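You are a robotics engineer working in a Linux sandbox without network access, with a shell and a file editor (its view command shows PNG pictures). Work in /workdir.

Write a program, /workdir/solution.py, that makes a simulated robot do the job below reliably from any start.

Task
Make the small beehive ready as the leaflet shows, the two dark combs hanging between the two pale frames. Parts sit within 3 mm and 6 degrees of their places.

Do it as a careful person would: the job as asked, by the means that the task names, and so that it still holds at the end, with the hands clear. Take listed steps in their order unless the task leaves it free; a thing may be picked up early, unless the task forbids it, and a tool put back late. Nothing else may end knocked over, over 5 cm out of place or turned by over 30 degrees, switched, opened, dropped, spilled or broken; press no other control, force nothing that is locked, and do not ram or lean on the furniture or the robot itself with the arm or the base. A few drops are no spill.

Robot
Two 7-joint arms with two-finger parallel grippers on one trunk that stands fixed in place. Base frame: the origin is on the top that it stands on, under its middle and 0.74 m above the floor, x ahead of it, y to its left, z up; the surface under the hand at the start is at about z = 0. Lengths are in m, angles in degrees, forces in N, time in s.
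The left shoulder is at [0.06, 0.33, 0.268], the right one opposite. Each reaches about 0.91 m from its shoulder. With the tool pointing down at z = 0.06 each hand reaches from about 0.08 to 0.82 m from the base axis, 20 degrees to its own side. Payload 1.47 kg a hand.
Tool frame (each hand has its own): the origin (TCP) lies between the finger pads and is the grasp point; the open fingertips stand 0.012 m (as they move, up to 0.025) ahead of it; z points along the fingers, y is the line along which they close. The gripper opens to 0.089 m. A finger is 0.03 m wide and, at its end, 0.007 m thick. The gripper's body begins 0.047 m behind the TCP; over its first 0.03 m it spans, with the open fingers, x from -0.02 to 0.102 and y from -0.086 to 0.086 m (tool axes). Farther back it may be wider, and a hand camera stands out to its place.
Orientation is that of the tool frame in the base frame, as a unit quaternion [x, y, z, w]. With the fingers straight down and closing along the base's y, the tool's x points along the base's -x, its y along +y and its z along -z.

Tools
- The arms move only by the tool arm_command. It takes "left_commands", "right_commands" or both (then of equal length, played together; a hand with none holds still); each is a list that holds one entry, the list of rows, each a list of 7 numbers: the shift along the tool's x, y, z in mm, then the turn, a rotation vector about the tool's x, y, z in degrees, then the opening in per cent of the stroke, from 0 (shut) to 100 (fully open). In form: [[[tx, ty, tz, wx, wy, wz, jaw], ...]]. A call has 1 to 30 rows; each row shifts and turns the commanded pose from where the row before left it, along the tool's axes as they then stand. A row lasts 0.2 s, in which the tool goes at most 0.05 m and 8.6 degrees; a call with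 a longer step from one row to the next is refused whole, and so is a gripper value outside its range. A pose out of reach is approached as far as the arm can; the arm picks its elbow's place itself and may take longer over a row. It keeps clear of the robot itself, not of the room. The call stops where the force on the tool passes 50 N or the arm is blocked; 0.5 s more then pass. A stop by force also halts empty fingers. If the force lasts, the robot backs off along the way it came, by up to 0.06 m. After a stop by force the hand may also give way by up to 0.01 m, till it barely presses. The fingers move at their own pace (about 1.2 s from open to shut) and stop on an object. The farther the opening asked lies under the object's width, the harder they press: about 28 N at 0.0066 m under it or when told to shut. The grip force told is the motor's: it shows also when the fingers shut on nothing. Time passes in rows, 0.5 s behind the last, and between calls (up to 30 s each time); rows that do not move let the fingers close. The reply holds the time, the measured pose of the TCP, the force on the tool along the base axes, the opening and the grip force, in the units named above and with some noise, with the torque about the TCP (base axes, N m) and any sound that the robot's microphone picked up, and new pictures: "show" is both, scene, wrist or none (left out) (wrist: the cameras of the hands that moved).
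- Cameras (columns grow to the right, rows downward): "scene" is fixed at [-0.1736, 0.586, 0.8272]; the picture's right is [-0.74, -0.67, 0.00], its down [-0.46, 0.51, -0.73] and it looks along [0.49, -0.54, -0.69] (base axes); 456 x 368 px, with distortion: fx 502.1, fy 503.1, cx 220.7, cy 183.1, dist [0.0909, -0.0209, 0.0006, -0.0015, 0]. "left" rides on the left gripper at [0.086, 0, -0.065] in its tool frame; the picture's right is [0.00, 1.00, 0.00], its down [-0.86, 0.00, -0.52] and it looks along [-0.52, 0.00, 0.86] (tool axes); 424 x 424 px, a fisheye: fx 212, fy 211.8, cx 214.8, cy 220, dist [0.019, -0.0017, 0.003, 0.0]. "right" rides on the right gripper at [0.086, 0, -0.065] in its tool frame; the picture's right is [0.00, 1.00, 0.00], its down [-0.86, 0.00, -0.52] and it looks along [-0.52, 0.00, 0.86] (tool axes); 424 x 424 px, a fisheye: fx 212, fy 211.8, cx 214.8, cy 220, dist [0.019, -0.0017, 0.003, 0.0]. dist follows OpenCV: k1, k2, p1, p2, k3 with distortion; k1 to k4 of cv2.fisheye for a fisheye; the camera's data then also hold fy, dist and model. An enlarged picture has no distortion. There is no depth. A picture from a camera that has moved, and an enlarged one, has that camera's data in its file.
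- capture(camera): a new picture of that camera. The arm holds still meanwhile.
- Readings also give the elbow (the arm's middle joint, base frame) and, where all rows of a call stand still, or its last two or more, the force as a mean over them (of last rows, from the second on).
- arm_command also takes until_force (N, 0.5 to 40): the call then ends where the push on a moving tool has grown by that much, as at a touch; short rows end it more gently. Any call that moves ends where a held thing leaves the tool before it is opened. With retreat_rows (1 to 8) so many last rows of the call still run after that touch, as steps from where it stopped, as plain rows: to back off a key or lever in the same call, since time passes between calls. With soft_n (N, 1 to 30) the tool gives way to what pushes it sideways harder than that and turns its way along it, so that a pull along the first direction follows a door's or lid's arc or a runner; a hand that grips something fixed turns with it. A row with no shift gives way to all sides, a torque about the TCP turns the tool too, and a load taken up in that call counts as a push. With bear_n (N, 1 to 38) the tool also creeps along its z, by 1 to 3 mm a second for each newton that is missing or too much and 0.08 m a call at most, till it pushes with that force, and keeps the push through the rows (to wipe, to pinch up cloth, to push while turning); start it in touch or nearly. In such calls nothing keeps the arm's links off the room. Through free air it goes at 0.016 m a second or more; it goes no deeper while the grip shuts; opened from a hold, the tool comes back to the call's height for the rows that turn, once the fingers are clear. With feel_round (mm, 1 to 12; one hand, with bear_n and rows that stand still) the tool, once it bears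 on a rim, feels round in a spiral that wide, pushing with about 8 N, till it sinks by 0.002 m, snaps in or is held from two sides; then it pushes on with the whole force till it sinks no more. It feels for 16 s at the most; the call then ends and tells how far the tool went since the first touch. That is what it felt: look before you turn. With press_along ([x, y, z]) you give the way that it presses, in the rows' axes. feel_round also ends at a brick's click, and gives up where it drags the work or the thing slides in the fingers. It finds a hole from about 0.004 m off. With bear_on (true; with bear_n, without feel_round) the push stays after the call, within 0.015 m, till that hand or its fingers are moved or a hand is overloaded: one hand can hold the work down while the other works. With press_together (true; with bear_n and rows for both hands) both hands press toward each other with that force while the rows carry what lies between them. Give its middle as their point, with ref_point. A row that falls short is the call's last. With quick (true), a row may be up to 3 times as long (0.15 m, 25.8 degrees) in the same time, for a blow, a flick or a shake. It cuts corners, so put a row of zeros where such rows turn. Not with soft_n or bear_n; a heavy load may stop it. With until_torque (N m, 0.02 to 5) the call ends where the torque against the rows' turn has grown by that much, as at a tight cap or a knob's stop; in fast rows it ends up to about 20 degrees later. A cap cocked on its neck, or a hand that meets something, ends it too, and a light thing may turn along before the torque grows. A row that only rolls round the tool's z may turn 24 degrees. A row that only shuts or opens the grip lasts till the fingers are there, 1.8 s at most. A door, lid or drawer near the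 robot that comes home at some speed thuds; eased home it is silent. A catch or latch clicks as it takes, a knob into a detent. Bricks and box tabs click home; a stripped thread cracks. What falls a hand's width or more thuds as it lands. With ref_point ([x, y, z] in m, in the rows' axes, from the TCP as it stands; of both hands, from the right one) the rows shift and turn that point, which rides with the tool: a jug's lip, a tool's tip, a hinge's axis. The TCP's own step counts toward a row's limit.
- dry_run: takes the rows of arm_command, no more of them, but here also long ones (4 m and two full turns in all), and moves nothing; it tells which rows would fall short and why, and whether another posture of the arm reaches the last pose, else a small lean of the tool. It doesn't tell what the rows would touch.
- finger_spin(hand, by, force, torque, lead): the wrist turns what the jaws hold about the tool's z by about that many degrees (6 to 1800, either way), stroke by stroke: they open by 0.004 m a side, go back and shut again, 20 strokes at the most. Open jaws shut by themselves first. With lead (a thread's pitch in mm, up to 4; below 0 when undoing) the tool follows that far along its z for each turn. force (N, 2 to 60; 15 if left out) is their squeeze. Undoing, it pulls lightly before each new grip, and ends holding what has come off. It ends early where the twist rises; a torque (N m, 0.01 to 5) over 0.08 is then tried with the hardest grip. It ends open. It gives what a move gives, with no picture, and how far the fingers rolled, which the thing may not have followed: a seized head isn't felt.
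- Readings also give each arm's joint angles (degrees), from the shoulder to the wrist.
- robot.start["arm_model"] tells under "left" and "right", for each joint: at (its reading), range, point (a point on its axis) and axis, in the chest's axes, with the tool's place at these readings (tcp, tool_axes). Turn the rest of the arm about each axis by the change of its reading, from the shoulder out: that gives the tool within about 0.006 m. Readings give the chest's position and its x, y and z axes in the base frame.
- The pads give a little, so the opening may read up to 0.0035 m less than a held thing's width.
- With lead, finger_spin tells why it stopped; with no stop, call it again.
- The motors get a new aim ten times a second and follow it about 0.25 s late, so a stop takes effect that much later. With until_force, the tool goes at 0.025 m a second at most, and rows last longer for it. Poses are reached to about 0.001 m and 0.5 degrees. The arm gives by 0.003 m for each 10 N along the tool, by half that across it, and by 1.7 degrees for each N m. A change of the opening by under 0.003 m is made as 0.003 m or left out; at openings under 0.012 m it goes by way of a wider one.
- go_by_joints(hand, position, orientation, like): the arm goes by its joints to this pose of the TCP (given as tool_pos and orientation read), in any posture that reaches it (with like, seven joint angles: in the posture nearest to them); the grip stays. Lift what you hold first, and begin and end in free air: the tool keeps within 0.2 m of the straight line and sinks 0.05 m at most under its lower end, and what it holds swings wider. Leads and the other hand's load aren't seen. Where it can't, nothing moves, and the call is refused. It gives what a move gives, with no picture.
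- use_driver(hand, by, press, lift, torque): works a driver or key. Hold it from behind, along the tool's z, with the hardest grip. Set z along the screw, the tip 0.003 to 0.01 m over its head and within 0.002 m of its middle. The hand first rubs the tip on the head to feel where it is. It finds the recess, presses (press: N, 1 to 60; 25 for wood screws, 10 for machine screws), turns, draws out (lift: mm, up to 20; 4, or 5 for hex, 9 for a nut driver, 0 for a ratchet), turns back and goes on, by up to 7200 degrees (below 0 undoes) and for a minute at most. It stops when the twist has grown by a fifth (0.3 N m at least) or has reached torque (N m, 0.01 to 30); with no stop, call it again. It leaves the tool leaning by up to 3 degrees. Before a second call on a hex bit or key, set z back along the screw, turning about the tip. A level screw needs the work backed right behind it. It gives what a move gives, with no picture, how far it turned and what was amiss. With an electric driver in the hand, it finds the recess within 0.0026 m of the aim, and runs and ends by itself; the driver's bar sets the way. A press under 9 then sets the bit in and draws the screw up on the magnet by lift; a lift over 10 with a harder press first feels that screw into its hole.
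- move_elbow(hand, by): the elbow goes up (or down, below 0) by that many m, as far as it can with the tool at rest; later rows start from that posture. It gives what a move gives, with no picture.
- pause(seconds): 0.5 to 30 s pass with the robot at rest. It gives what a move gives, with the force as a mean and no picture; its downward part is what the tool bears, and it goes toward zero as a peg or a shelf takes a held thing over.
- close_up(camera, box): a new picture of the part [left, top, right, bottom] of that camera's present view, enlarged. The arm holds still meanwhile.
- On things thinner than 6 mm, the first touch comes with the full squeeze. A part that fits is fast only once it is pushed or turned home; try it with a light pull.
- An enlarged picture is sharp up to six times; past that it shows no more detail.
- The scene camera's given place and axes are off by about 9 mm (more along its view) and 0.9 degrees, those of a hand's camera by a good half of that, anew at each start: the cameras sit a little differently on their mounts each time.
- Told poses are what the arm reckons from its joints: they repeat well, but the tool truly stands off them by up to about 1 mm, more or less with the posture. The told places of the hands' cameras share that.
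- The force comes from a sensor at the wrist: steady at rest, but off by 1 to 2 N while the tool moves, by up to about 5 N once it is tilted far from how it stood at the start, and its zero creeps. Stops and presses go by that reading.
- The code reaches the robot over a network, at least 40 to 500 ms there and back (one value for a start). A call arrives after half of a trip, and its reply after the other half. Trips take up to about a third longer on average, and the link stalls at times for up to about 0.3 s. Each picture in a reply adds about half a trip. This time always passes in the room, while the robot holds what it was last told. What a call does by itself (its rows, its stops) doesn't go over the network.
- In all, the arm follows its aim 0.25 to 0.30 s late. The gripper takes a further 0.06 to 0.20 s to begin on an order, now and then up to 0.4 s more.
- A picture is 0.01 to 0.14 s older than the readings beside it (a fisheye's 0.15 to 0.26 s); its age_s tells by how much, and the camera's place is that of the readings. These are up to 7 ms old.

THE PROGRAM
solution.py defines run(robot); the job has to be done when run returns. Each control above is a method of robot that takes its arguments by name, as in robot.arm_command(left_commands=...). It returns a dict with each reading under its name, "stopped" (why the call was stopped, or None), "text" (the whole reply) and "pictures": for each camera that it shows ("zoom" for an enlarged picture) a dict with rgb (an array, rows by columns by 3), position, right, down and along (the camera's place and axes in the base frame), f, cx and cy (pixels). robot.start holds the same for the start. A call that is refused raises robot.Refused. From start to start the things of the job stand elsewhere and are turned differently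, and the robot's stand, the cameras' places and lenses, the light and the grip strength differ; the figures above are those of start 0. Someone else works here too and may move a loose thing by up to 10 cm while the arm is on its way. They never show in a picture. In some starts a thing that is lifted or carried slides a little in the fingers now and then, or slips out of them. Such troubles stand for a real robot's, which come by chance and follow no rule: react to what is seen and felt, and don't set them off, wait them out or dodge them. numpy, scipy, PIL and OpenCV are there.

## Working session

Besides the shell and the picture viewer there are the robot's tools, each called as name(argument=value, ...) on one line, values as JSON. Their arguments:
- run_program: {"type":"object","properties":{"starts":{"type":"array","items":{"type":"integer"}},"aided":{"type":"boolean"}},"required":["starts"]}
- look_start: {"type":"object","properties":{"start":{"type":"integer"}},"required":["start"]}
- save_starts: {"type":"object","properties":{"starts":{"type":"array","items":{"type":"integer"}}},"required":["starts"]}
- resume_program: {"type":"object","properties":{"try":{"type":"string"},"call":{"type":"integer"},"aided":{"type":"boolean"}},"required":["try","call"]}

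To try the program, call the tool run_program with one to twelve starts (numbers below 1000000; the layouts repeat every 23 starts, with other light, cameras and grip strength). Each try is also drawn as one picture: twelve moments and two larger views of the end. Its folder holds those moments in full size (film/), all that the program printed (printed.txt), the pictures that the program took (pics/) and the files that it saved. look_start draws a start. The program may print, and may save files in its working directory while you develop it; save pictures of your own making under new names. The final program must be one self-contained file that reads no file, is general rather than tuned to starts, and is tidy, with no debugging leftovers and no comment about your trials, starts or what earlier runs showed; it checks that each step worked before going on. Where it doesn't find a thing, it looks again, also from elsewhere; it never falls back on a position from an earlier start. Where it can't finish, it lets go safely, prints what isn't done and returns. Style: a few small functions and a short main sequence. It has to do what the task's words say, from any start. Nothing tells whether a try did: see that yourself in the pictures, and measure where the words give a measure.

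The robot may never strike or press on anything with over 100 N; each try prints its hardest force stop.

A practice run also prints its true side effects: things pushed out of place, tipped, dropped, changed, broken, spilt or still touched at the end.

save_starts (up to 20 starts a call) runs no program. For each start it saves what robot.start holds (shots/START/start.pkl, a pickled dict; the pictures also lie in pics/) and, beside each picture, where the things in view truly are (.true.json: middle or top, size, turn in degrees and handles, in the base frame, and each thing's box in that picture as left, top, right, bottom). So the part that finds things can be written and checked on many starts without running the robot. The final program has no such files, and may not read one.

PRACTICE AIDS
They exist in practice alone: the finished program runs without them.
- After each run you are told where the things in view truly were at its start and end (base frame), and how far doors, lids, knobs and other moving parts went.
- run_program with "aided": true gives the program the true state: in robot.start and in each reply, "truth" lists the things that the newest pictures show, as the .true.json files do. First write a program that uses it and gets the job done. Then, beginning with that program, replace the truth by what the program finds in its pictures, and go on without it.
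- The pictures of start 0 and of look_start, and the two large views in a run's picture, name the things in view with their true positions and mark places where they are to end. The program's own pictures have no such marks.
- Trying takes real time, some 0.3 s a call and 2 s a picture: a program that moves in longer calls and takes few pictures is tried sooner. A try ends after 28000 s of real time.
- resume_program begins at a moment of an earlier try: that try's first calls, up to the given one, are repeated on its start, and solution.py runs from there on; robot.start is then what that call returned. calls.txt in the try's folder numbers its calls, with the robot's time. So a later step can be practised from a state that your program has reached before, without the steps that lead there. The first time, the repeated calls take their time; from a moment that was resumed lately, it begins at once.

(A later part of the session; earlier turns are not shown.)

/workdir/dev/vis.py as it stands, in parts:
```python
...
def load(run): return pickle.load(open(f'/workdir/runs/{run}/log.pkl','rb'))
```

```bash
cd /workdir; cat src/c_vision.py src/d_arm.py src/e_plan.py
```

```text
# ---------------------------------------------------------------- seeing

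# Red, green and blue as multiples of the table's, and how much the tint may differ from that.
COLOURS = {
    "green": ((0.62, 0.85, 0.83), (0.45, 0.11, 0.10)),
    "yellow": ((1.37, 1.23, 0.58), (0.35, 0.12, 0.22)),
    "comb": ((1.37, 0.81, 0.62), (0.30, 0.13, 0.10)),
    "red": ((1.04, 0.51, 0.49), (0.30, 0.18, 0.10)),
    "pale": ((1.45, 1.40, 1.19), (0.17, 0.08, 0.06)),
    "cork": ((1.07, 0.93, 0.72), (0.22, 0.06, 0.07)),
    "metal": ((0.92, 0.99, 1.10), (0.30, 0.05, 0.05)),
    "shade": ((0.41, 0.42, 0.43), (0.30, 0.06, 0.07)),
    "paper": ((1.20, 1.23, 1.30), (0.30, 0.04, 0.04)),
}
CELL = 3
GRID = np.stack(np.meshgrid(np.arange(-90, 800, CELL), np.arange(-960, 880, CELL), [0],
                            indexing="ij"), -1)[:, :, 0]


def sample(image, pixels):
    return cv2.remap(image, pixels.astype(np.float32), None, cv2.INTER_LINEAR,
                     borderMode=cv2.BORDER_REPLICATE)


class Camera:
    """What is learnt of a hand camera: how it truly sits, and how it sees the table."""

    def __init__(self):
        self.mount, self.table = np.eye(4), None

    def tint(self, rgb):
        """Brightness, red over green and green over blue, as logarithms against the table."""
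        logs = np.log((np.minimum(rgb, 255) / self.table + 0.1) / 1.1)
        return np.float32(logs @ [[1 / 3, 1, 0], [1 / 3, -1, 1], [1 / 3, 0, -1]])


class View:
    """One picture, with the hand as it then stood."""

    def __init__(self, picture, camera, hand):
        self.rgb, self.camera, self.hand = picture["rgb"], camera, hand
        axes = np.transpose([picture[k] for k in ("right", "down", "along")])
        self.told = pose(np.multiply(picture["position"], 1000), Rotation.from_matrix(axes).as_matrix())
        self.fisheye = picture["dist"] if picture.get("model") == "fisheye" else None
        self.focal = np.array([picture["f"], picture.get("fy", picture["f"])])
        self.centre = np.array([picture["cx"], picture["cy"]]) - 0.5

    @property
    def T(self):
        return self.told @ self.camera.mount

    @cached_property
    def tint(self):
        return self.camera.tint(cv2.GaussianBlur(np.float32(self.rgb), (0, 0), 0.7))

    def likeness(self, colours):
        """How much each pixel looks like one of the colours named."""
        apart = [(self.tint - self.camera.tint(self.camera.table * ratio)) / spread
                 for ratio, spread in map(COLOURS.get, colours.split())]
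        return np.float32(np.exp(-0.5 * np.square(apart).sum(-1).min(0)))

    def project(self, points):
        local = apply(inv(self.T), points)
        flat, depth = local[..., :2], local[..., 2:]
        if self.fisheye is None:
            return self.centre + self.focal * flat / np.maximum(depth, 1)
        off = norm(flat, axis=-1, keepdims=True) + 1e-9
        angle = np.arctan2(off, depth)
        bent = angle * np.polyval([*self.fisheye[::-1], 1], angle ** 2)
        return self.centre + self.focal * flat * bent / off

    def inside(self, pixels):
        middle = (np.array(self.rgb.shape[1::-1]) - 1) / 2
        inside = (abs(pixels - middle) < middle - 3).all(-1)
        if self.fisheye is not None:
            inside &= norm(pixels - self.centre, axis=-1) < 1.09 * self.focal[0]
        return inside

    def uncovered(self, things):
        """A mask of the pixels that show neither the hand nor one of these things."""
        mask = np.ones(self.rgb.shape[:2], np.float32)
        for thing in (self.hand, *things):
            for outline, heights, _, _, T in thing.shape.solids:
                if heights[1] > 13 or thing is self.hand:
                    ring = np.linspace(outline, np.roll(outline, 1, 0), 4).reshape(-1, 2)
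                    points = apply(thing.T @ T, [(*p, z) for p in ring for z in heights])
                    pixels = self.project(points).clip(-2000, 2000).round().astype(np.int32)
                    cv2.fillConvexPoly(mask, cv2.convexHull(pixels), 0)
        return mask


def table_colour(views):
    """The commonest colour in the middle of the work place."""
    points = GRID[50:210:3, 200:440:3]
    pixels = np.concatenate([sample(v.rgb, at)[v.inside(at)] for v in views
                             for at in [v.project(points)]]) + 1.0
    colour = np.median(pixels, axis=0)
    for _ in range(5):
        logs = np.log(pixels / colour)
        apart = abs(logs - 0.8 * logs.mean(1, keepdims=True)).sum(1)
        colour = np.median(pixels[apart < np.median(apart)], axis=0)
    return colour


def colour_map(views, masks, colour, z):
    """How much each place at this height looks like the colour, over all views."""
    points = GRID + (0, 0, z)
    total, weights = 0, 0.1
    for view, mask in zip(views, masks):
        pixels, rays = view.project(points), view.T[:3, 3] - points
        weight = view.inside(pixels) * sample(mask, pixels) * (rays[..., 2] / norm(rays, axis=-1)) ** 6
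        total = total + weight * sample(view.likeness(colour), pixels)
        weights = weights + weight
    return np.float32(total / weights)


def stencil(outlines, yaw, size):
    """A filter that answers to a colour inside the outlines and none of it just round them."""
    image = np.zeros((2 * size + 1,) * 2, np.uint8)
    for outline in outlines:
        cells = outline @ turn("z", yaw)[:2, :2].T / CELL + size
        cv2.fillConvexPoly(image, np.int32(cells[:, ::-1] * 16), 1, shift=4)
    ring = cv2.dilate(image, np.ones((7, 7), np.uint8)) - image
    return np.float32(image / image.sum() - ring / ring.sum())


def suggest(patches, views, known, yaws, count=6):
    """The likeliest places and headings of a pattern of level patches: (colour, height, outlines)."""
    masks = [view.uncovered(known) for view in views]
    maps = [colour_map(views, masks, colour, z) for colour, z, _ in patches]
    size = int(max(norm(o, axis=1).max() for *_, outlines in patches for o in outlines) / CELL) + 5
    found = []
    for yaw in yaws:
        score = sum(cv2.filter2D(image, -1, stencil(outlines, yaw, size), borderType=cv2.BORDER_CONSTANT)
                    for image, (*_, outlines) in zip(maps, patches)) / len(patches)
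        peaks = np.argwhere((score == cv2.dilate(score, np.ones((9, 9)))) & (score > 0.08))
        found += [(score[i, j], shift(*GRID[i, j]) @ turn("z", yaw)) for i, j in peaks]
    best = []
    for score, T in sorted(found, key=lambda f: -f[0]):
        if all(norm(step[:3]) > 20 or abs(step[5]) > 30 for _, B in best for step in [between(T, B)]):
            best.append((score, T))
            if len(best) == count:
                break
    return best


class Trace:
    """A thing's edge points that a view should show, and the picture's edges across them."""

    def __init__(self, thing, view, others):
        self.thing, self.view, shape = thing, view, thing.shape
        eye = view.T[:3, 3]
        seen = shape.facing(apply(inv(thing.T), eye))
        seen = seen[view.inside(view.project(apply(thing.T, shape.points[seen])))]
        outside = apply(thing.T, shape.points + 0.3 * (shape.left + shape.right))
        for cover in (thing, view.hand, *others):
            seen = seen[~cover.hides(eye, outside[seen])]
        self.points = shape.points[seen]
        self.pixels = view.project(apply(thing.T, self.points))
        along = view.project(apply(thing.T, self.points + shape.ways[seen])) - self.pixels
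        self.along = along / (norm(along, axis=1, keepdims=True) + 1e-9)
        self.across = self.along[:, ::-1] * (-1, 1)

    def offsets(self):
        """How far across its edge each point has come since the trace was made."""
        now = self.view.project(apply(self.thing.T, self.points))
        return ((now - self.pixels) * self.across).sum(1)

    def edges(self, reach):
        """Strength and place of the edges along each point's normal, by half pixels."""
        steps = np.arange(-2 * reach - 2, 2 * reach + 3) / 2
        line = self.pixels[:, None] + self.across[:, None] * steps[:, None]
        tint = sum(sample(self.view.tint, line + k * self.along[:, None]) for k in (-1.5, 0, 1.5)) / 3
        slope = norm((tint[:, 2:] - tint[:, :-2]) * (1, 1.5, 1.5), axis=2)
        before, here, after = slope[:, :-2], slope[:, 1:-1], slope[:, 2:]
        strength = np.clip(here / 0.05 - 0.25, 0, 1) * ((here > before) & (here >= after))
        return strength, steps[2:-2] + (before - after) / np.minimum(before - 2 * here + after, -1e-6) / 4


def traces(thing, views, others):
    return [trace for view in views for trace in [Trace(thing, view, others)] if len(trace.points)]


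def linearise(place, state, marks):
    """How the marks' offsets change with each entry of the state."""
    columns = []
    for nudge in np.eye(len(state)) * 0.01:
        place(state + nudge)
        columns.append(np.concatenate([mark.offsets() for mark in marks]) / 0.01)
    place(state)
    return np.array(columns)


def search(marks, slopes):
    """The step, within about two units each way, that puts the most points on edges."""
    size = np.percentile(norm(slopes, axis=0), 80)
    reach = int(np.clip(2.5 * size, 4, 50))
    strength = np.float32(np.concatenate([mark.edges(reach)[0] for mark in marks]))
    rows = np.arange(0, len(strength), 1 + len(strength) // 700)
    draws, best = np.random.default_rng(0).normal(size=(3000, len(slopes))), 0
    for scale in (1, 0.35, 0.12):
        blur = max(1.5, 0.35 * size * scale)
        soft = np.minimum(cv2.GaussianBlur(strength, (0, 1), blur) * 2.5 * blur, 1)
        steps = best + draws * scale
        columns = np.rint(2 * (steps @ slopes[:, rows] + reach)).astype(int).clip(0, 4 * reach)
        best = steps[np.argmax(soft[rows, columns].mean(1) - 0.004 * (steps ** 2).sum(1))]
    return best


def settle(marks, slopes, state, reach):
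    """The step that draws the points to their nearest edges, and the share that then lies on one."""
    strength, places = (np.concatenate(a) for a in zip(*[mark.edges(reach) for mark in marks]))
    nearest = np.argmax(strength * np.exp(-(places / reach) ** 2), axis=1)
    strength, places = (a[np.arange(len(a)), nearest] for a in (strength, places))
    step = np.zeros(len(state))
    for _ in range(6):
        weights = strength / (1 + ((step @ slopes - places) / (reach / 4)) ** 2)
        step = np.linalg.solve(slopes * weights @ slopes.T + np.eye(len(state)),
                               slopes * weights @ places - state)
    return step, np.mean(strength * np.exp(-(step @ slopes - places) ** 2))


def fit(thing, views, spread, others=(), axes=None, searches=2, camera=None):
    """Fit the thing's pose, and a camera's mount if given, to the views. The pose may be off by
    spread along and about axes (upright ones through its middle). Gives the share of edges met."""
    start, axes = thing.T, shift(*thing.middle) if axes is None else axes
    mount = camera and camera.mount
    others = [other for other in others if other is not thing and other.T is not None]

    def place(state):
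        thing.T = axes @ twist(state[:6] * spread) @ inv(axes) @ start
        if camera:
            camera.mount = mount @ twist(state[6:] * (3, 3, 3, 0.5, 0.5, 0.5))

    state, share = np.zeros(12 if camera else 6), 0
    for stage, reach in enumerate([0] * searches + [3, 2, 2]):
        marks = traces(thing, views, others)
        if sum(len(mark.points) for mark in marks) < 12:
            return 0
        slopes = linearise(place, state, marks)
        if reach:
            step, share = settle(marks, slopes, state, reach)
        else:
            step = search(marks, slopes / 3 ** stage) / 3 ** stage
        state = state + step
        place(state)
    return share

# ---------------------------------------------------------------- moving

class Trouble(Exception):
    """A step did not work as planned."""


class Chain:
    """An arm's joints: where they put the tool, and which angles reach a pose."""

    def __init__(self, model, chest, side):
        self.side, self.start, self.limits = side, np.radians(model["at"]), np.radians(model["range"])
        self.points = 1000 * np.add(model["point"], chest)
        self.axes = model["axis"] / norm(model["axis"], axis=1)[:, None]
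        self.tool = pose(1000 * np.add(model["tcp"], chest),
                         Rotation.from_matrix(np.transpose(model["tool_axes"])).as_matrix())
        self.shoulder = self.points[0]

    def forward(self, angles):
        """The tool's pose, and a point on each joint's axis with its direction."""
        turns = Rotation.from_rotvec(self.axes * (angles - self.start)[:, None]).as_matrix()
        R, origin, points, axes = np.eye(3), np.zeros(3), [], []
        for part, point, axis in zip(turns, self.points, self.axes):
            points.append(R @ point + origin)
            axes.append(R @ axis)
            R = R @ part
            origin = points[-1] - R @ point
        return pose(origin, R) @ self.tool, np.array(points), np.array(axes)

    def solve(self, goal, angles=None):
        """Angles for the pose with the elbow up, well within the joints' ranges; else None."""
        if angles is None:
            wrist = apply(goal, (0, 0, -250)) - self.shoulder
            bearing, yaw = np.arctan2(wrist[1], wrist[0]), np.arctan2(-goal[0, 1], goal[1, 1])
            roll = (bearing - yaw) % (2 * np.pi) - np.pi
            angles = np.array([self.side * bearing, 0, 0, 2.1, 0, 1, self.side * roll])
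        weights = np.array([1, 1, 0.2, 1, 1, 1, 1])
        for _ in range(25):
            T, points, axes = self.forward(angles)
            miss = np.r_[(goal - T)[:3, 3] / 300,
                         Rotation.from_matrix(goal[:3, :3] @ T[:3, :3].T).as_rotvec()]
            if abs(miss).max() < 0.002:
                spare = np.minimum(angles - self.limits[:, 0], self.limits[:, 1] - angles)
                return angles if spare.min() > 0.08 and angles[3] > 0.6 else None
            slopes = np.r_[np.cross(axes, T[:3, 3] - points).T / 300, axes.T] * weights
            step = weights * (slopes.T @ np.linalg.solve(slopes @ slopes.T + 1e-3 * np.eye(6), miss))
            angles = angles + step * min(1, 0.5 / abs(step).max())
        return None

# ---------------------------------------------------------------- planning

CARRY = 155     # whatever travels keeps above this height


def down(yaw, lean=0):
    """The tool pointing down; a positive lean puts its camera on the upper side."""
    return turn("z", yaw) @ turn("y", 180 + lean)


class Grasp:
    """The tool's pose on a part, given by where the middle of the fingertips lies."""

    def __init__(self, tips, width, cost=0, margin=6):
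        self.T, self.width, self.cost = tips @ shift(z=-fingertip(width)), width, cost
        self.gap = max(14, round(width + margin))


def grasps(top, width, depth, yaws, leans, aside=0, margin=8):
    """Grasps from above whose lowest corner reaches that deep under the point top."""
    return [Grasp(shift(*top) @ shift(z=(15 - aside) * abs(np.sin(np.radians(lean))) - depth)
                  @ down(yaw, lean) @ shift(x=aside * np.sign(lean)), width, abs(lean), margin)
            for yaw in yaws for lean in sorted({*leans, *np.negative(leans)})]


def room(mover, things):
    """The least distance from a thing to the table and to other things."""
    points = apply(mover.T, mover.shape.points)
    least = points[:, 2].min()
    for thing in things:
        near = points[thing.distance_to_box(points) < 30]
        if len(near):
            theirs = apply(thing.T, thing.shape.points)
            theirs = theirs[mover.distance_to_box(theirs) < 30]
            least = min(least, thing.distance(near).min(), mover.distance(theirs).min(initial=30))
    return least


def hand_at(T, gap):
    return Thing("fingers", fingers_shape(round(gap)), T), Thing("wrist", WRIST, T)


def lowest(*things):
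    return min(apply(thing.T, thing.shape.points)[:, 2].min() for thing in things)


def backed(T, gap):
    """The pose drawn back along the tool till the hand is over everything."""
    return T @ shift(z=-max(60, (CARRY - lowest(*hand_at(T, gap))) / -T[2, 2]))


def lifted(T, grasp, shape):
    """The pose raised till the hand and its load are over everything."""
    load = Thing("load", shape, T @ inv(grasp))
    return shift(z=max(25, CARRY - lowest(load, *hand_at(T, 20)))) @ T


def strain(chain, poses, gap, things):
    """How awkward it is to pass through these poses; infinite where the arm can't."""
    angles, worst = None, 0
    for T in poses:
        angles = chain.solve(T, angles)
        if angles is None:
            return np.inf
        elbow, roll = np.degrees(angles[[3, 6]])
        worst = max(worst, max(elbow - 160, 60 - elbow, 0) + max(abs(roll) - 140, 0) / 3)
    fingers, wrist = (min(room(part, things) for part in parts)
                      for parts in zip(*[hand_at(T, gap) for T in poses]))
    if fingers < -1 or wrist < 4:
        return np.inf
    return worst + 3 * max(0, 8 - fingers) + 1.5 * max(0, 30 - wrist)


def station(chain, shape, T, grasp, things):
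    """The strain of taking up or setting down a part at T."""
    tool = T @ grasp.T
    if tool[2, 2] > -0.25:
        return np.inf
    poses = tool, tool @ shift(z=-50), backed(tool, grasp.gap), lifted(tool, grasp.T, shape)
    return strain(chain, poses, grasp.gap, things)


def choose(arms, shape, start, choices, goals, things, failed=()):
    """The easiest (strain, arm, grasp, goal) to bring a part from start to one of the goals."""
    best = np.inf, None, None, None
    for grasp, arm in product(sorted(choices, key=lambda g: g.cost), arms):
        cost = grasp.cost + 25 * list(failed).count((arm, grasp))
        if cost < best[0]:
            cost += station(arm.chain, shape, start, grasp, things)
        for goal in goals if cost < best[0] else ():
            total = cost + station(arm.chain, shape, goal, grasp, things)
            if total < best[0]:
                best = total, arm, grasp, goal
    return best
```

```bash
cd /workdir; cat dev/core.py dev/data.py dev/t_det.py dev/t_plan.py dev/t_slide.py dev/lib1.py solution.py
```

```text
import glob,sys
for f in sorted(glob.glob('/workdir/src/[a-y]_*.py')): exec(compile(open(f).read(),f,'exec'))
np.set_printoptions(linewidth=200,suppress=True,precision=2)
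from PIL import Image
def sheet(ims,cols,out='/workdir/pics/a.png'):
    ims=list(ims); h=max(i.shape[0] for i in ims); w=max(i.shape[1] for i in ims)
    W=np.zeros((h*((len(ims)+cols-1)//cols),w*min(cols,len(ims)),3),np.uint8)
    for n,i in enumerate(ims): W[n//cols*h:n//cols*h+i.shape[0],n%cols*w:n%cols*w+i.shape[1]]=i
    Image.fromarray(W).save(out)
def overlay(v,things,k=1.5,others=()):
    im=cv2.resize(v.rgb,None,fx=k,fy=k,interpolation=cv2.INTER_CUBIC)
    for t,c in zip(things,[(255,0,255),(0,255,255),(0,0,255)]*9):
        for p in (Trace(t,v,[o for o in (*things,*others) if o is not t]).pixels+.5)*k-.5: cv2.circle(im,tuple((p*16).astype(int)),10,c,-1,cv2.LINE_AA,4)
    return im
def show(T): return np.r_[T[:3,3],Rotation.from_matrix(T[:3,:3]).as_euler('ZYX',degrees=True)].round(2)
import glob,pickle,json,numpy as np
from layouts import things
RUNS={int(r.split('start')[1])%23:r for r in sorted(glob.glob('/workdir/runs/01[012]_start*'))}
def survey(s): return pickle.load(open(RUNS[s]+'/log.pkl','rb'))
def truth(s):
    out=[]
    for t in [t for c in survey(s) for t in c['truth'] or []]+things(s):
        if not any(o['name']==t['name'] and np.linalg.norm(np.subtract(o['centre'],t['centre']))<.01 for o in out): out.append(t)
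    return out
if __name__=='__main__':
    from vis import sheet
    import cv2
    for s in range(23): print(s,len(truth(s)),[(t['name'],t['centre'][:2],t['yaw']) for t in truth(s) if t['name'] in('leaflet','honey crock','cage holder','frame holder')])
    ims=[]
    for s in range(23):
        im=survey(s)[3 if s%2 else 7]['rgb'][:250,30:400].copy(); cv2.putText(im,str(s),(5,20),0,.7,(255,255,255),2); ims.append(im)
    sheet(ims,5)
from core import *
from data import survey,truth
import time,sys
def patches(shape):
    g={}
    for o,z,c,_,_ in shape.solids:
        if c: g.setdefault((c,z[1]),[]).append(o)
    return [(c,z,o) for (c,z),o in g.items()]
LEAFLET=Shape(box(210,(0,3),(0,297),T=shift(0,-96)@turn('x',-27)),box(210,(-3,40),(0,297),edges='',T=shift(0,-93)@turn('x',-27)),step=8)
STRIP=Shape(box(18,52,(0,8),'pale cork'),disc(12,(8,50),y=-35))
LYING=shift(0,0,5)@turn('x',71)@shift(0,9,-30)
K={'hive box':(HIVE,patches(HIVE),360,6,None),
 'frame holder':(FULL_HOLDER,patches(FULL_HOLDER),360,6,None),
 'hive roof':(ROOF,patches(ROOF),180,6,None),
 'crown board':(CROWN,patches(CROWN),360,6,None),
 'leaflet':(LEAFLET,[('paper',6,[box(210,(-96,-90),0)[0]])]+[('paper',z,[box((s*202,s*210),(-96+z*.51-20,-96+z*.51+20),0)[0] for s in SIDES]) for z in(45,120)],360,4,None),
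 'feeder trough':(TROUGH,[('shade',66,[box(19,(s*5,s*45),0)[0] for s in SIDES])],180,15,None),
 'entrance slide':(SLIDE,[('yellow',13,[box(25,28,0)[0]])],360,15,LYING),
 'queen cage':(CAGE,patches(CAGE),1,1,None),
 'cork float':(FLOAT,patches(FLOAT),90,15,None),
 'feed bung':(BUNG,patches(BUNG),1,1,None),
 'cage holder':(STRIP,patches(STRIP),360,10,None)}
def views(s):
    cams={h:Camera() for h in('left','right')}; V=[]
    for c in survey(s):
        T=c['T'].copy(); T[:3,3]*=1000
        V.append(View(c,cams[c['hand']],Thing('hand',fingers_shape(89),T)))
    for cam in cams.values(): cam.table=table_colour([v for v in V if v.camera is cam])
    return V,cams
def true_T(t):
    T=shift(t['centre'][0]*1000,t['centre'][1]*1000)@turn('z',t['yaw'])
    return T@shift(0,14.5) if t['name']=='hive box' else T
if __name__=='__main__':
  for s in map(int,sys.argv[1:]):
    V,cams=views(s); tr=truth(s); known=[]; t0=time.time()
    for name in [*list(K)[:9],'cork float',*list(K)[9:]]:
        shape,pat,period,step,rest=K[name]; rest=np.eye(4) if rest is None else rest
        out=[]
        yaws=range(-116,-63,4) if name=='leaflet' else range(0,period,step)
        for sc,T in suggest(pat,V,known,yaws):
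            if out and sc<.5*out[0][0]: break
            th=Thing(name,shape,T@rest); near=sorted(V,key=lambda v:norm(v.T[:2,3]-T[:2,3]))[:4]
            q=fit(th,near,[5,5,3,0,0,step*.6],known,searches=1)
            e=min((between(true_T(t),th.T@inv(rest)) for t in tr if t['name']==name),key=lambda e:norm(e[:2]))
            e[5]=(e[5]+period/2)%period-period/2
            out.append((sc,q,norm(e[:2])<12 and abs(e[5])<10,e,th))
        if not out: print(s,name,'NONE'); continue
        b=max(out,key=lambda o:o[0]*o[1]**2); known.append(b[4])
        if name=='hive box':
            b[4].T[2,3]=0
            for cam in cams.values(): fit(b[4],[v for v in V if v.camera is cam],[3,3,0,0,0,1],searches=0,camera=cam)
        good=[o for o in out if o[2]]; bad=[o for o in out if not o[2]]
        print(s,name.replace(' ','_'),int(b[2]),*b[3][[0,1,2,5]].round(1),*np.round([b[0],b[1],max([o[1] for o in bad],default=0),max([o[0]*o[1]**2 for o in bad],default=0)/(b[0]*b[1]**2)],2),[o[2] for o in out].index(True) if good else -1)
from core import *
from data import truth
import pickle,time,sys
st=pickle.load(open('/workdir/shots/0/start.pkl','rb'))
class A:
    def __init__(s,h,side): s.name=h; s.chain=Chain(st['arm_model'][h],st['chest position'],side)
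arms=[A('left',-1),A('right',1)]
LYING=shift(0,0,5)@turn('x',71)@shift(0,9,-30)
SH={'hive box':HIVE,'frame holder':HOLDER,'hive roof':ROOF,'crown board':CROWN,'leaflet':LEAFLET,'feeder trough':TROUGH,'entrance slide':SLIDE,'queen cage':CAGE,'cork float':FLOAT,'feed bung':BUNG,'cage holder':CAGE_STAND,'comb frame':COMB,'foundation frame':FOUNDATION,'queen excluder':EXCLUDER}
ROUND=range(0,360,30)
G={'queen excluder':grasps((0,0,98),5,17,(90,270),(0,12,24)),'feeder trough':grasps((0,0,97),4.8,20,(0,180),(0,12,24)),'cork float':grasps((0,0,90),12,16,(0,90,180,270),(0,12,24),aside=5),
'comb frame':grasps((0,0,88),20,7.5,(90,270),(0,10),margin=5),'foundation frame':grasps((0,0,88),18,7.5,(90,270),(0,10),margin=5),
'crown board':grasps((18,0,23),14,13,(90,270),(0,12,24)),'feed bung':grasps((0,0,20),36,12.5,ROUND,(0,12,24,32),aside=7),'queen cage':grasps((0,0,54),24,14,ROUND,(0,12,24,32),aside=7),'hive roof':grasps((0,0,57),19,17,(0,180),(0,12,24))}
EDGE=[Grasp(shift(0,-7,47)@turn('x',-a)@down(y),50,abs(a-35)/2) for a in(25,35,45,55,65,75,85) for y in(90,270)]
KNOB=[Grasp(shift(0,-21,44)@turn('x',b)@down(y),14.6,abs(b-10)+(0 if y==90 else 40)) for b in(0,10,20,30) for y in(90,270)]
def spin(T,p): return [T@turn('z',a) for a in range(0,360,p)]
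def world(s):
    W=[Thing('stand',STAND,np.eye(4))]
    for t in truth(s):
        if t['name'] in SH:
            T=shift(t['centre'][0]*1000,t['centre'][1]*1000,max(0,t['foot_top_z'][0])*1000)@turn('z',t['yaw'])
            W.append(Thing(t['name'],SH[t['name']],T@{'hive box':shift(0,14.5),'entrance slide':LYING}.get(t['name'],np.eye(4))))
    return W
if __name__=='__main__':
  for s in map(int,sys.argv[1:]):
    W=world(s); g=lambda n:[t for t in W if t.name==n]; H=g('hive box')[0].T; K=g('frame holder')[0].T; t0=time.time(); out=[]
    fo,co,fl=g('foundation frame'),g('comb frame'),g('cork float'); sl=g('entrance slide')[0]
    steps=[(g('queen excluder')[0],None,spin(H@shift(48,0,12),180)),(g('feeder trough')[0],None,spin(H@shift(81.5,0,12),180)),(fl[0],None,spin(H@shift(81.5,25,14.3),90)),(fl[1],None,spin(H@shift(81.5,-25,14.3),90)),
      *[(f,None,spin(H@shift(x,0,22.5),180)) for f,x in zip((fo[0],co[0],co[1],fo[1]),FRAME_PLACES)],(sl,EDGE,[T@shift(0,2,0) for T in spin(K@shift(-104.8,0,12)@turn('z',90),180)]),(sl,KNOB,[H@shift(-40,-68.8,11.5)]),
      (g('crown board')[0],None,[H@shift(0,0,112)]),(g('feed bung')[0],None,spin(H@shift(81.5,0,114.5),30)),(g('queen cage')[0],None,spin(H@shift(-31,0,82),30)),(g('hive roof')[0],None,spin(H@shift(0,0,106),180))]
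    for p,gs,goals in steps:
        c,a,gr,goal=choose(arms,p.shape,p.T,gs or G[p.name],goals,[t for t in W if t is not p])
        out.append(p.name.split()[-1][:4]+(':--------' if a is None else f':{a.name[0]}{c:3.0f}/{gr.cost:<3.0f}')); p.T=goals[0] if a is None else goal
    print('%2d'%s,*out,round(time.time()-t0),flush=True)
from t_plan import *
EDGE=[g for y in(-8,-18) for g in grasps((0,y,15),50,13,(90,270),(0,12,24,36,48),margin=10)]
for g in EDGE: g.T=inv(LYING)@g.T
for s in range(23):
    W=world(s); g=lambda n:[t for t in W if t.name==n]; H=g('hive box')[0].T; sl=g('entrance slide')[0]
    W=[t for t in W if t.name in('stand','hive box','frame holder','leaflet','hive roof','crown board','feed bung','queen cage','cage holder')]
    o=[]
    for a in arms:
        c,i=min((gr.cost+station(a.chain,SLIDE,sl.T,gr,W),i) for i,gr in enumerate(EDGE)); o.append(f'pick {a.name[0]} {c:4.0f} lean {EDGE[i].cost:2d} |')
    for a in arms:
        c,i=min((gr.cost+station(a.chain,SLIDE,H@shift(-40,-68.8,11.5),gr,W),i) for i,gr in enumerate(KNOB)); o.append(f'ins {a.name[0]} {c:4.0f} k{i} |')
    print('%2d'%s,*o)
import numpy as np, pickle, time
from scipy.spatial.transform import Rotation as Rot
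def pose(p=(0,0,0),R=None):
    T=np.eye(4); T[:3,3]=p
    if R is not None: T[:3,:3]=R
    return T
def rot(ax,deg): return pose(R=Rot.from_euler(ax,deg,degrees=True).as_matrix())
def down(yaw=0,pitch=0): return rot('z',yaw)@rot('y',180-pitch)
inv=np.linalg.inv
def project(c,P):
    q=(P-c['position'])@np.array([c['right'],c['down'],c['along']]).T
    if c.get('model')=='fisheye':
        r=np.hypot(q[:,0],q[:,1])+1e-12;t=np.arctan2(r,q[:,2]);k=c['dist']
        d=t*(1+k[0]*t**2+k[1]*t**4+k[2]*t**6+k[3]*t**8)/r
        return np.c_[c['cx']+c['f']*q[:,0]*d,c['cy']+c['fy']*q[:,1]*d]
    return np.c_[c['cx']+c['f']*q[:,0]/q[:,2],c['cy']+c['f']*q[:,1]/q[:,2]]
LOG=[]
class Arm:
    def __init__(s,robot,h,state):
        s.r=robot;s.h=h;s.st=state;s.jaw=100
        m=robot.start['arm_model'][h]; ch=np.array(robot.start['chest position'])
        s.at=np.radians(m['at']); s.lim=np.radians(m['range']); s.pt=np.array(m['point'])+ch; s.ax=np.array(m['axis']); s.ax/=np.linalg.norm(s.ax,axis=1)[:,None]
        s.T0=pose(np.array(m['tcp'])+ch,Rot.from_matrix(np.array(m['tool_axes']).T).as_matrix())
        s.side=1 if h=='right' else -1
    def fk(s,q):
        Rs=Rot.from_rotvec(s.ax*(q-s.at)[:,None]).as_matrix()
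        T=np.eye(4);P=[];A=[]
        for R,p,a in zip(Rs,s.pt,s.ax):
            P.append(T[:3,:3]@p+T[:3,3]);A.append(T[:3,:3]@a); T=T@pose(p-R@p,R)
        return T@s.T0,np.array(P),np.array(A)
    def ik(s,G,q=None):
        if q is None:
            w=(G@[0,0,-.25,1])[:3]-s.pt[0]; az=np.arctan2(w[1],w[0]); yaw=np.arctan2(-G[0,1],G[1,1])
            q=np.array([s.side*az,0,0,2.1,0,1.,s.side*((az-yaw)%(2*np.pi)-np.pi)])
        W=np.array([1,1,.3,1,1,1,1])
        for i in range(60):
            T,P,A=s.fk(q)
            e=np.r_[G[:3,3]-T[:3,3],.3*Rot.from_matrix(G[:3,:3]@T[:3,:3].T).as_rotvec()]
            if np.abs(e).max()<3e-4: return q
            J=np.r_[np.cross(A,T[:3,3]-P).T,.3*A.T]*W
            d=W*(J.T@np.linalg.solve(J@J.T+1e-4*np.eye(6),e))
            q=np.clip(q+d*min(1,.4/np.abs(d).max()),s.lim[:,0]+.05,s.lim[:,1]-.05)
        return None
    def upd(s,r): s.st.update(r); return r
    @property
    def T(s): return pose(s.st[s.h+'_tool_pos'],Rot.from_quat(s.st[s.h+'_orientation']).as_matrix())
    @property
    def q(s): return np.radians(s.st[s.h+'_joint angles'])
    def jump(s,G):
        q=s.ik(G)
        if q is None: print('no ik',G[:3,3]); return False
        t=s.st['clock']; w=time.time()
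        try: r=s.upd(s.r.go_by_joints(hand=s.h,position=G[:3,3].tolist(),orientation=Rot.from_matrix(G[:3,:3]).as_quat().tolist(),like=np.degrees(q).tolist()))
        except s.r.Refused as e: print('refused',e); return False
        print('jump',np.degrees(q).round(),np.round(s.st[s.h+'_joint angles']),round(s.st['clock']-t,1),round(time.time()-w,1),((s.T-G)[:3,3]*1000).round(1),r['stopped'] or '')
        return True
    def rows(s,G,step=.045,turn=8):
        T=s.T; d=G[:3,3]-T[:3,3]; w=Rot.from_matrix(T[:3,:3].T@G[:3,:3]).as_rotvec()
        n=int(max(1,np.ceil(np.linalg.norm(d)/step),np.ceil(np.degrees(np.linalg.norm(w))/turn)))
        return [[*map(float,(T[:3,:3]@Rot.from_rotvec(w*i/n).as_matrix()).T@d/n*1000),*map(float,np.degrees(w/n)),s.jaw] for i in range(n)]
    def send(s,rows,**kw):
        for i in range(0,len(rows),30):
            r=s.upd(s.r.arm_command(**{s.h+'_commands':[rows[i:i+30]]},**kw))
            if r['stopped']: print('STOP',r['stopped']); break
        return r
    def move(s,G,step=.045,**kw): return s.send(s.rows(G,step),**kw)
    def grip(s,gap): s.jaw=float(np.clip(gap/.0889*100,0,100)); return s.send([[0]*6+[s.jaw]])
    def wait(s,t=.5): return s.upd(s.r.pause(seconds=t))
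    def cam(s):
        T=s.T; c=dict(s.r.start['pictures'][s.h]); R=T[:3,:3]
        c.update(position=T[:3,3]+R@[.086,0,-.065],right=R@[0,1,0],down=R@[-.856,0,-.517],along=R@[-.517,0,.856]); return c
    def snap(s,tag,pt=None,half=100,box=None):
        if pt is not None:
            u,v=project(s.cam(),np.array([pt]))[0]; box=[int(max(0,u-half)),int(max(0,v-half)),int(min(424,u+half)),int(min(424,v+half))]
        r=s.r.close_up(camera=s.h,box=box) if box else s.r.capture(camera=s.h)
        c=dict(r['pictures']['zoom' if box else s.h]); c.update(tag=tag,hand=s.h,T=s.T,q=s.q,gap=s.st[s.h+'_finger_gap'],box=box,truth=r.get('truth'),tool=(s.st[s.h+'_tool_pos'],s.st[s.h+'_orientation']))
        LOG.append(c); return c
def viewpose(pt,dist,yaw,pitch=0,off=15):
    T=down(yaw,pitch); a=np.radians(31.1-off); R=T[:3,:3]
    T[:3,3]=np.array(pt)-R@[-np.sin(a),0,np.cos(a)]*dist-R@[.086,0,-.065]; return T
def arms(robot):
    st=dict(robot.start); return Arm(robot,'left',st),Arm(robot,'right',st)
def save(): pickle.dump(LOG,open('log.pkl','wb'))
import numpy as np, pickle, time
from scipy.spatial.transform import Rotation as Rot
def pose(p=(0,0,0),R=None):
    T=np.eye(4); T[:3,3]=p
    if R is not None: T[:3,:3]=R
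    return T
def rot(ax,deg): return pose(R=Rot.from_euler(ax,deg,degrees=True).as_matrix())
def down(yaw=0,pitch=0): return rot('z',yaw)@rot('y',180-pitch)
inv=np.linalg.inv
def project(c,P):
    q=(P-c['position'])@np.array([c['right'],c['down'],c['along']]).T
    if c.get('model')=='fisheye':
        r=np.hypot(q[:,0],q[:,1])+1e-12;t=np.arctan2(r,q[:,2]);k=c['dist']
        d=t*(1+k[0]*t**2+k[1]*t**4+k[2]*t**6+k[3]*t**8)/r
        return np.c_[c['cx']+c['f']*q[:,0]*d,c['cy']+c['fy']*q[:,1]*d]
    return np.c_[c['cx']+c['f']*q[:,0]/q[:,2],c['cy']+c['f']*q[:,1]/q[:,2]]
LOG=[]
class Arm:
    def __init__(s,robot,h,state):
        s.r=robot;s.h=h;s.st=state;s.jaw=100
        m=robot.start['arm_model'][h]; ch=np.array(robot.start['chest position'])
        s.at=np.radians(m['at']); s.lim=np.radians(m['range']); s.pt=np.array(m['point'])+ch; s.ax=np.array(m['axis']); s.ax/=np.linalg.norm(s.ax,axis=1)[:,None]
        s.T0=pose(np.array(m['tcp'])+ch,Rot.from_matrix(np.array(m['tool_axes']).T).as_matrix())
        s.side=1 if h=='right' else -1
    def fk(s,q):
        Rs=Rot.from_rotvec(s.ax*(q-s.at)[:,None]).as_matrix()
        T=np.eye(4);P=[];A=[]
        for R,p,a in zip(Rs,s.pt,s.ax):
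            P.append(T[:3,:3]@p+T[:3,3]);A.append(T[:3,:3]@a); T=T@pose(p-R@p,R)
        return T@s.T0,np.array(P),np.array(A)
    def ik(s,G,q=None):
        if q is None:
            w=(G@[0,0,-.25,1])[:3]-s.pt[0]; az=np.arctan2(w[1],w[0]); yaw=np.arctan2(-G[0,1],G[1,1])
            q=np.array([s.side*az,0,0,2.1,0,1.,s.side*((az-yaw)%(2*np.pi)-np.pi)])
        W=np.array([1,1,.3,1,1,1,1])
        for i in range(60):
            T,P,A=s.fk(q)
            e=np.r_[G[:3,3]-T[:3,3],.3*Rot.from_matrix(G[:3,:3]@T[:3,:3].T).as_rotvec()]
            if np.abs(e).max()<3e-4: return q
            J=np.r_[np.cross(A,T[:3,3]-P).T,.3*A.T]*W
            d=W*(J.T@np.linalg.solve(J@J.T+1e-4*np.eye(6),e))
            q=np.clip(q+d*min(1,.4/np.abs(d).max()),s.lim[:,0]+.05,s.lim[:,1]-.05)
        return None
    def upd(s,r): s.st.update(r); return r
    @property
    def T(s): return pose(s.st[s.h+'_tool_pos'],Rot.from_quat(s.st[s.h+'_orientation']).as_matrix())
    @property
    def q(s): return np.radians(s.st[s.h+'_joint angles'])
    def jump(s,G):
        q=s.ik(G)
        if q is None: print('no ik',G[:3,3]); return False
        t=s.st['clock']; w=time.time()
        try: r=s.upd(s.r.go_by_joints(hand=s.h,position=G[:3,3].tolist(),orientation=Rot.from_matrix(G[:3,:3]).as_quat().tolist(),like=np.degrees(q).tolist()))
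        except s.r.Refused as e: print('refused',e); return False
        return True
    def rows(s,G,step=.045,turn=8):
        T=s.T; d=G[:3,3]-T[:3,3]; w=Rot.from_matrix(T[:3,:3].T@G[:3,:3]).as_rotvec()
        n=int(max(1,np.ceil(np.linalg.norm(d)/step),np.ceil(np.degrees(np.linalg.norm(w))/turn)))
        return [[*map(float,(T[:3,:3]@Rot.from_rotvec(w*i/n).as_matrix()).T@d/n*1000),*map(float,np.degrees(w/n)),s.jaw] for i in range(n)]
    def send(s,rows,**kw):
        for i in range(0,len(rows),30):
            r=s.upd(s.r.arm_command(**{s.h+'_commands':[rows[i:i+30]]},**kw))
            if r['stopped']: print('STOP',r['stopped']); break
        return r
    def move(s,G,step=.045,**kw): return s.send(s.rows(G,step),**kw)
    def grip(s,gap): s.jaw=float(np.clip(gap/.0889*100,0,100)); return s.send([[0]*6+[s.jaw]])
    def wait(s,t=.5): return s.upd(s.r.pause(seconds=t))
    def cam(s):
        T=s.T; c=dict(s.r.start['pictures'][s.h]); R=T[:3,:3]
        c.update(position=T[:3,3]+R@[.086,0,-.065],right=R@[0,1,0],down=R@[-.856,0,-.517],along=R@[-.517,0,.856]); return c
    def snap(s,tag,pt=None,half=100,box=None):
        if pt is not None:
            u,v=project(s.cam(),np.array([pt]))[0]; box=[int(max(0,u-half)),int(max(0,v-half)),int(min(424,u+half)),int(min(424,v+half))]
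        r=s.r.close_up(camera=s.h,box=box) if box else s.r.capture(camera=s.h)
        c=dict(r['pictures']['zoom' if box else s.h]); c.update(tag=tag,hand=s.h,T=s.T,q=s.q,gap=s.st[s.h+'_finger_gap'],box=box,truth=r.get('truth'),tool=(s.st[s.h+'_tool_pos'],s.st[s.h+'_orientation']))
        LOG.append(c); return c
def viewpose(pt,dist,yaw,pitch=0,off=15):
    T=down(yaw,pitch); a=np.radians(31.1-off); R=T[:3,:3]
    T[:3,3]=np.array(pt)-R@[-np.sin(a),0,np.cos(a)]*dist-R@[.086,0,-.065]; return T
def arms(robot):
    st=dict(robot.start); return Arm(robot,'left',st),Arm(robot,'right',st)
def save(): pickle.dump(LOG,open('log.pkl','wb'))

def run(robot):
    L,R=arms(robot)
    up=lambda a:[[0,0,-(0.40-a.T[2,3])*1000/4,0,0,0,100]]*4
    L.upd(robot.arm_command(left_commands=[up(L)],right_commands=[up(R)]))
    P=lambda x,y:pose([x,y,.40])@down(180)
    L.jump(P(.15,.62)); R.jump(P(.15,-.62))
    for a,s in((L,1),(R,-1)):
        for x,y in[(.15,.62),(.33,.58),(.38,.32),(.40,.05),(.16,.08)]:
            if (x,y)!=(.15,.62): a.jump(P(x,y*s))
            a.wait(); a.snap('survey')
        a.jump(P(.38,.32*s)); a.jump(P(.15,.62*s))
    save()
```

```bash
cd /workdir; cat dev/layouts.py; cat runs/012_start20/calls.txt | head -30; ls runs/012_start20 runs/012_start20/film; cat shots/0/pics/*scene.true.json | head -c 5000; python3 -c "
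import pickle
st=pickle.load(open('shots/0/start.pkl','rb'))
print(st.keys()); print(st['text'][:1500]); print(st['arm_model']['left']); print({k:(v if k!='rgb' else v.shape) for k,v in st['pictures']['left'].items()})"
```

```text
import json,pickle,numpy as np
def things(s):
    th={}
    for c in ['scene','left','right']:
        for t in json.load(open(f'/workdir/shots/{s}/pics/000_{c}.true.json'))['things']:
            th[(t['name'],tuple(t['centre']))]=t
    return [th[k] for k in sorted(th)]
if __name__=='__main__':
    import cv2
    W=np.full((4*400,6*400,3),255,np.uint8)
    for s in range(24):
        im=np.full((400,400,3),255,np.uint8)
        P=lambda p:(int(200-p[1]*200),int(260-p[0]*200))
        st=pickle.load(open(f'/workdir/shots/{s}/start.pkl','rb'))
        for t in things(s):
            a=np.radians(t['yaw']);R=np.array([[np.cos(a),-np.sin(a)],[np.sin(a),np.cos(a)]])
            pts=[P(np.array(t['centre'][:2])+R@(np.array(q)*t['size'][:2])/2) for q in [(1,1),(1,-1),(-1,-1),(-1,1)]]
            col={'hive box':(0,140,0),'comb frame':(0,0,200),'hive roof':(80,80,80),'crown board':(0,150,200),'entrance slide':(0,200,255),'feeder trough':(200,0,0),'cork float':(0,80,140),'queen cage':(255,0,255),'feed bung':(200,200,0)}.get(t['name'],(150,150,150))
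            cv2.polylines(im,[np.array(pts)],True,col,1,cv2.LINE_AA)
            if t['name']=='hive box':
                cv2.line(im,P(t['centre']),P(np.array(t['centre'][:2])+R@[.12,0]),(0,0,255))
                cv2.line(im,P(t['centre']),P(np.array(t['centre'][:2])+R@[0,-.1]),(0,200,255),2)
        for y in(.33,-.33): cv2.circle(im,P((.06,y)),8,(0,0,0))
        for h in('left','right'): cv2.drawMarker(im,P(st[h+'_tool_pos']),(0,0,0))
        cv2.putText(im,str(s),(10,30),0,1,(0,0,0))
        W[s//6*400:s//6*400+400,s%6*400:s%6*400+400]=im
    W=np.vstack([W[i*400:i*400+300] for i in range(4)])
    cv2.imwrite('/workdir/pics/layouts.png',W)
    for s in range(26):
        n=[t['name'] for t in things(s)]
        print(s,len(n),set(n)-set(t['name'] for t in things(0)),set(t['name'] for t in things(0))-set(n), [ (t['name'],t['centre'],t['size'],t['yaw'],t['tilt']) for t in things(s) if t['name'] in('queen cage','cage holder')])
1 1.5 s arm_command
2 4.9 s go_by_joints
3 10.1 s go_by_joints
4 11.4 s pause
5 11.7 s capture
6 14.2 s go_by_joints
7 15.5 s pause
8 15.9 s capture
9 18.8 s go_by_joints
10 20.1 s pause
11 20.4 s capture
12 23.1 s go_by_joints
13 24.4 s pause
14 24.7 s capture
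15 27.3 s go_by_joints
16 28.6 s pause
17 28.9 s capture
18 31.5 s go_by_joints
19 33.9 s go_by_joints
20 35.2 s pause
21 35.5 s capture
22 37.5 s go_by_joints
23 38.8 s pause
24 39.2 s capture
25 41.5 s go_by_joints
26 42.9 s pause
27 43.2 s capture
28 45.2 s go_by_joints
29 46.5 s pause
30 46.8 s capture
runs/012_start20:
calls.txt
film
film.png
log.pkl
pics
printed.txt
solution.py

runs/012_start20/film:
00_0s.png
01_10s.png
02_16s.png
03_23s.png
04_29s.png
05_34s.png
06_34s.png
07_39s.png
08_45s.png
09_50s.png
10_55s.png
11_56s.png
{"time_s": 0.0, "things": [{"name": "hive box", "centre": [0.341, -0.004, 0.06], "size": [0.246, 0.165, 0.12], "yaw": -13.0, "tilt": 0, "foot_top_z": [0.0, 0.12], "box": [162, 136, 283, 267]}, {"name": "foundation frame", "centre": [0.259, 0.253, 0.062], "size": [0.018, 0.114, 0.088], "yaw": -96.0, "tilt": 0, "foot_top_z": [0.018, 0.106], "box": [141, 253, 185, 306]}, {"name": "comb frame", "centre": [0.268, 0.332, 0.062], "size": [0.02, 0.114, 0.088], "yaw": -96.0, "tilt": 0, "foot_top_z": [0.018, 0.106], "box": [103, 277, 151, 336]}, {"name": "comb frame", "centre": [0.255, 0.213, 0.062], "size": [0.02, 0.114, 0.088], "yaw": -96.0, "tilt": 0, "foot_top_z": [0.018, 0.106], "box": [159, 242, 203, 289]}, {"name": "foundation frame", "centre": [0.263, 0.293, 0.062], "size": [0.018, 0.114, 0.088], "yaw": -96.0, "tilt": 0, "foot_top_z": [0.018, 0.106], "box": [122, 265, 170, 320]}, {"name": "queen excluder", "centre": [0.273, 0.38, 0.061], "size": [0.005, 0.102, 0.098], "yaw": -96.0, "tilt": 0, "foot_top_z": [0.012, 0.11], "box": [81, 296, 121, 349]}, {"name": "entrance slide", "centre": [0.29, 0.474, 0.005], "size": [0.05, 0.018, 0.06], "yaw": -15.0, "tilt": 71, "foot_top_z": [-0.014, 0.023]}, {"name": "feeder trough", "centre": [0.617, 0.343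, 0.049], "size": [0.047, 0.1, 0.097], "yaw": 99.0, "tilt": 0, "foot_top_z": [0.0, 0.097], "box": [12, 209, 44, 256]}, {"name": "cork float", "centre": [0.119, 0.028, 0.045], "size": [0.038, 0.038, 0.09], "yaw": -89.0, "tilt": 0, "foot_top_z": [0.0, 0.09], "box": [285, 247, 311, 288]}, {"name": "cork float", "centre": [0.479, 0.329, 0.045], "size": [0.038, 0.038, 0.09], "yaw": -179.0, "tilt": 0, "foot_top_z": [0.0, 0.09], "box": [49, 239, 77, 281]}, {"name": "crown board", "centre": [0.269, -0.279, 0.012], "size": [0.232, 0.122, 0.023], "yaw": -87.0, "tilt": 0, "foot_top_z": [0.0, 0.023], "box": [273, 135, 365, 205]}, {"name": "queen cage", "centre": [0.177, -0.502, 0.027], "size": [0.024, 0.024, 0.054], "yaw": -133.0, "tilt": 0, "foot_top_z": [0.0, 0.054], "box": [395, 124, 408, 144]}, {"name": "feed bung", "centre": [0.381, -0.572, 0.01], "size": [0.036, 0.036, 0.02], "yaw": 16.0, "tilt": 0, "foot_top_z": [0.0, 0.021], "box": [339, 94, 352, 105]}, {"name": "hive roof", "centre": [0.508, -0.269, 0.029], "size": [0.27, 0.16, 0.057], "yaw": 176.0, "tilt": 0, "foot_top_z": [0.0, 0.057], "box": [189, 88, 303, 167]}, {"name": "frame holder", "centre": [0.265, 0.313, 0.051], "size": [0.24, 0.128, 0.101], "yaw": -96.0, "tilt": 0, "foot_top_z": [0.0, 0.101], "box": [80, 241, 178, 351]}, {"name": "leaflet", "centre": [0.637, 0.069, 0.133], "size": [0.42, 0.193, 0.265], "yaw": -81.0, "tilt": 0, "foot_top_z": [0.0, 0.265], "box": [17, 29, 197, 243]}]}dict_keys(['stopped', 'text', 'clock', 'left_tool_pos', 'left_orientation', 'left_contact_force', 'left_moment', 'left_finger_gap', 'left_grasp_force', 'left_joint angles', 'left_elbow', 'right_tool_pos', 'right_orientation', 'right_contact_force', 'right_moment', 'right_finger_gap', 'right_grasp_force', 'right_joint angles', 'right_elbow',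 'chest position', 'chest axes', 'pictures', 'arm_model'])
clock: 0.0
left_tool_pos: [0.3708, 0.3233, 0.361]
left_orientation: [0.0, 1.0, 0.0, 0.0]
left_contact_force: [0.0, 0.0, 0.0]
left_moment: [0.0, 0.0, 0.0]
left_finger_gap: 0.0889
left_grasp_force: 0.2
left_joint angles: [79.2, -56.8, -42.2, 121.0, -35.4, 104.5, -137.2]
left_elbow: [0.0532, 0.556, 0.461]
right_tool_pos: [0.3791, -0.1008, 0.312]
right_orientation: [0.002, 1.0, 0.001, 0.0]
right_contact_force: [0.0, 0.0, 0.0]
right_moment: [0.0, 0.0, 0.0]
right_finger_gap: 0.0889
right_grasp_force: 0.0
right_joint angles: [47.7, -17.2, -10.4, 120.4, -3.0, 76.5, -141.3]
right_elbow: [0.042, -0.3642, 0.563]
chest position: [-0.0, -0.0, 0.2682]
chest axes: [[1.0, -0.0002, 0.0], [0.0002, 1.0, 0.0], [0.0, 0.0, 1.0]]
{'at': [79.2, -56.8, -42.15, 121.02, -35.43, 104.45, -137.25], 'range': [[-175.0, 175.0], [-116.0, 118.0], [-175.0, 175.0], [-3.0, 181.0], [-175.0, 175.0], [-95.0, 178.0], [-175.0, 175.0]], 'point': [[0.06, 0.33, 0.0], [0.06, 0.33, 0.0], [0.0141, 0.5708, 0.1605], [0.0527, 0.5565, 0.193], [0.3151, 0.375, 0.3396], [0.3151, 0.375, 0.3396], [0.3709, 0.3233, 0.2426]], 'axis': [[0.0, 0.0, -1.0], [0.9823, 0.1873, 0.0], [0.1568, -0.8219, -0.5476], [0.6594, 0.4999, -0.5616], [-0.7109, 0.6576, -0.2494], [0.6791, 0.7341, -0.0002], [0.0003, 0.0, 1.0]], 'slides': [False, False, False, False, False, False, False], 'tcp': [0.3708, 0.3233, 0.0928], 'tool_axes': [[-1.0, 0.0003, 0.0003], [0.0003, 1.0, 0.0], [-0.0003, 0.0, -1.0]]}
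{'position': array([0.2843, 0.3234, 0.4245]), 'right': array([ 2.e-03,  1.e+00, -6.e-04]), 'down': array([ 0.8562, -0.0014,  0.5167]), 'along': array([ 0.5167, -0.0016, -0.8562]), 'f': 212.0, 'cx': 214.8, 'cy': 220.0, 'fy': 211.8, 'dist': array([ 0.019 , -0.0017,  0.003 ,  0.    ]), 'model': 'fisheye', 'age_s': 0.17, 'rgb': (424, 424, 3)}
```

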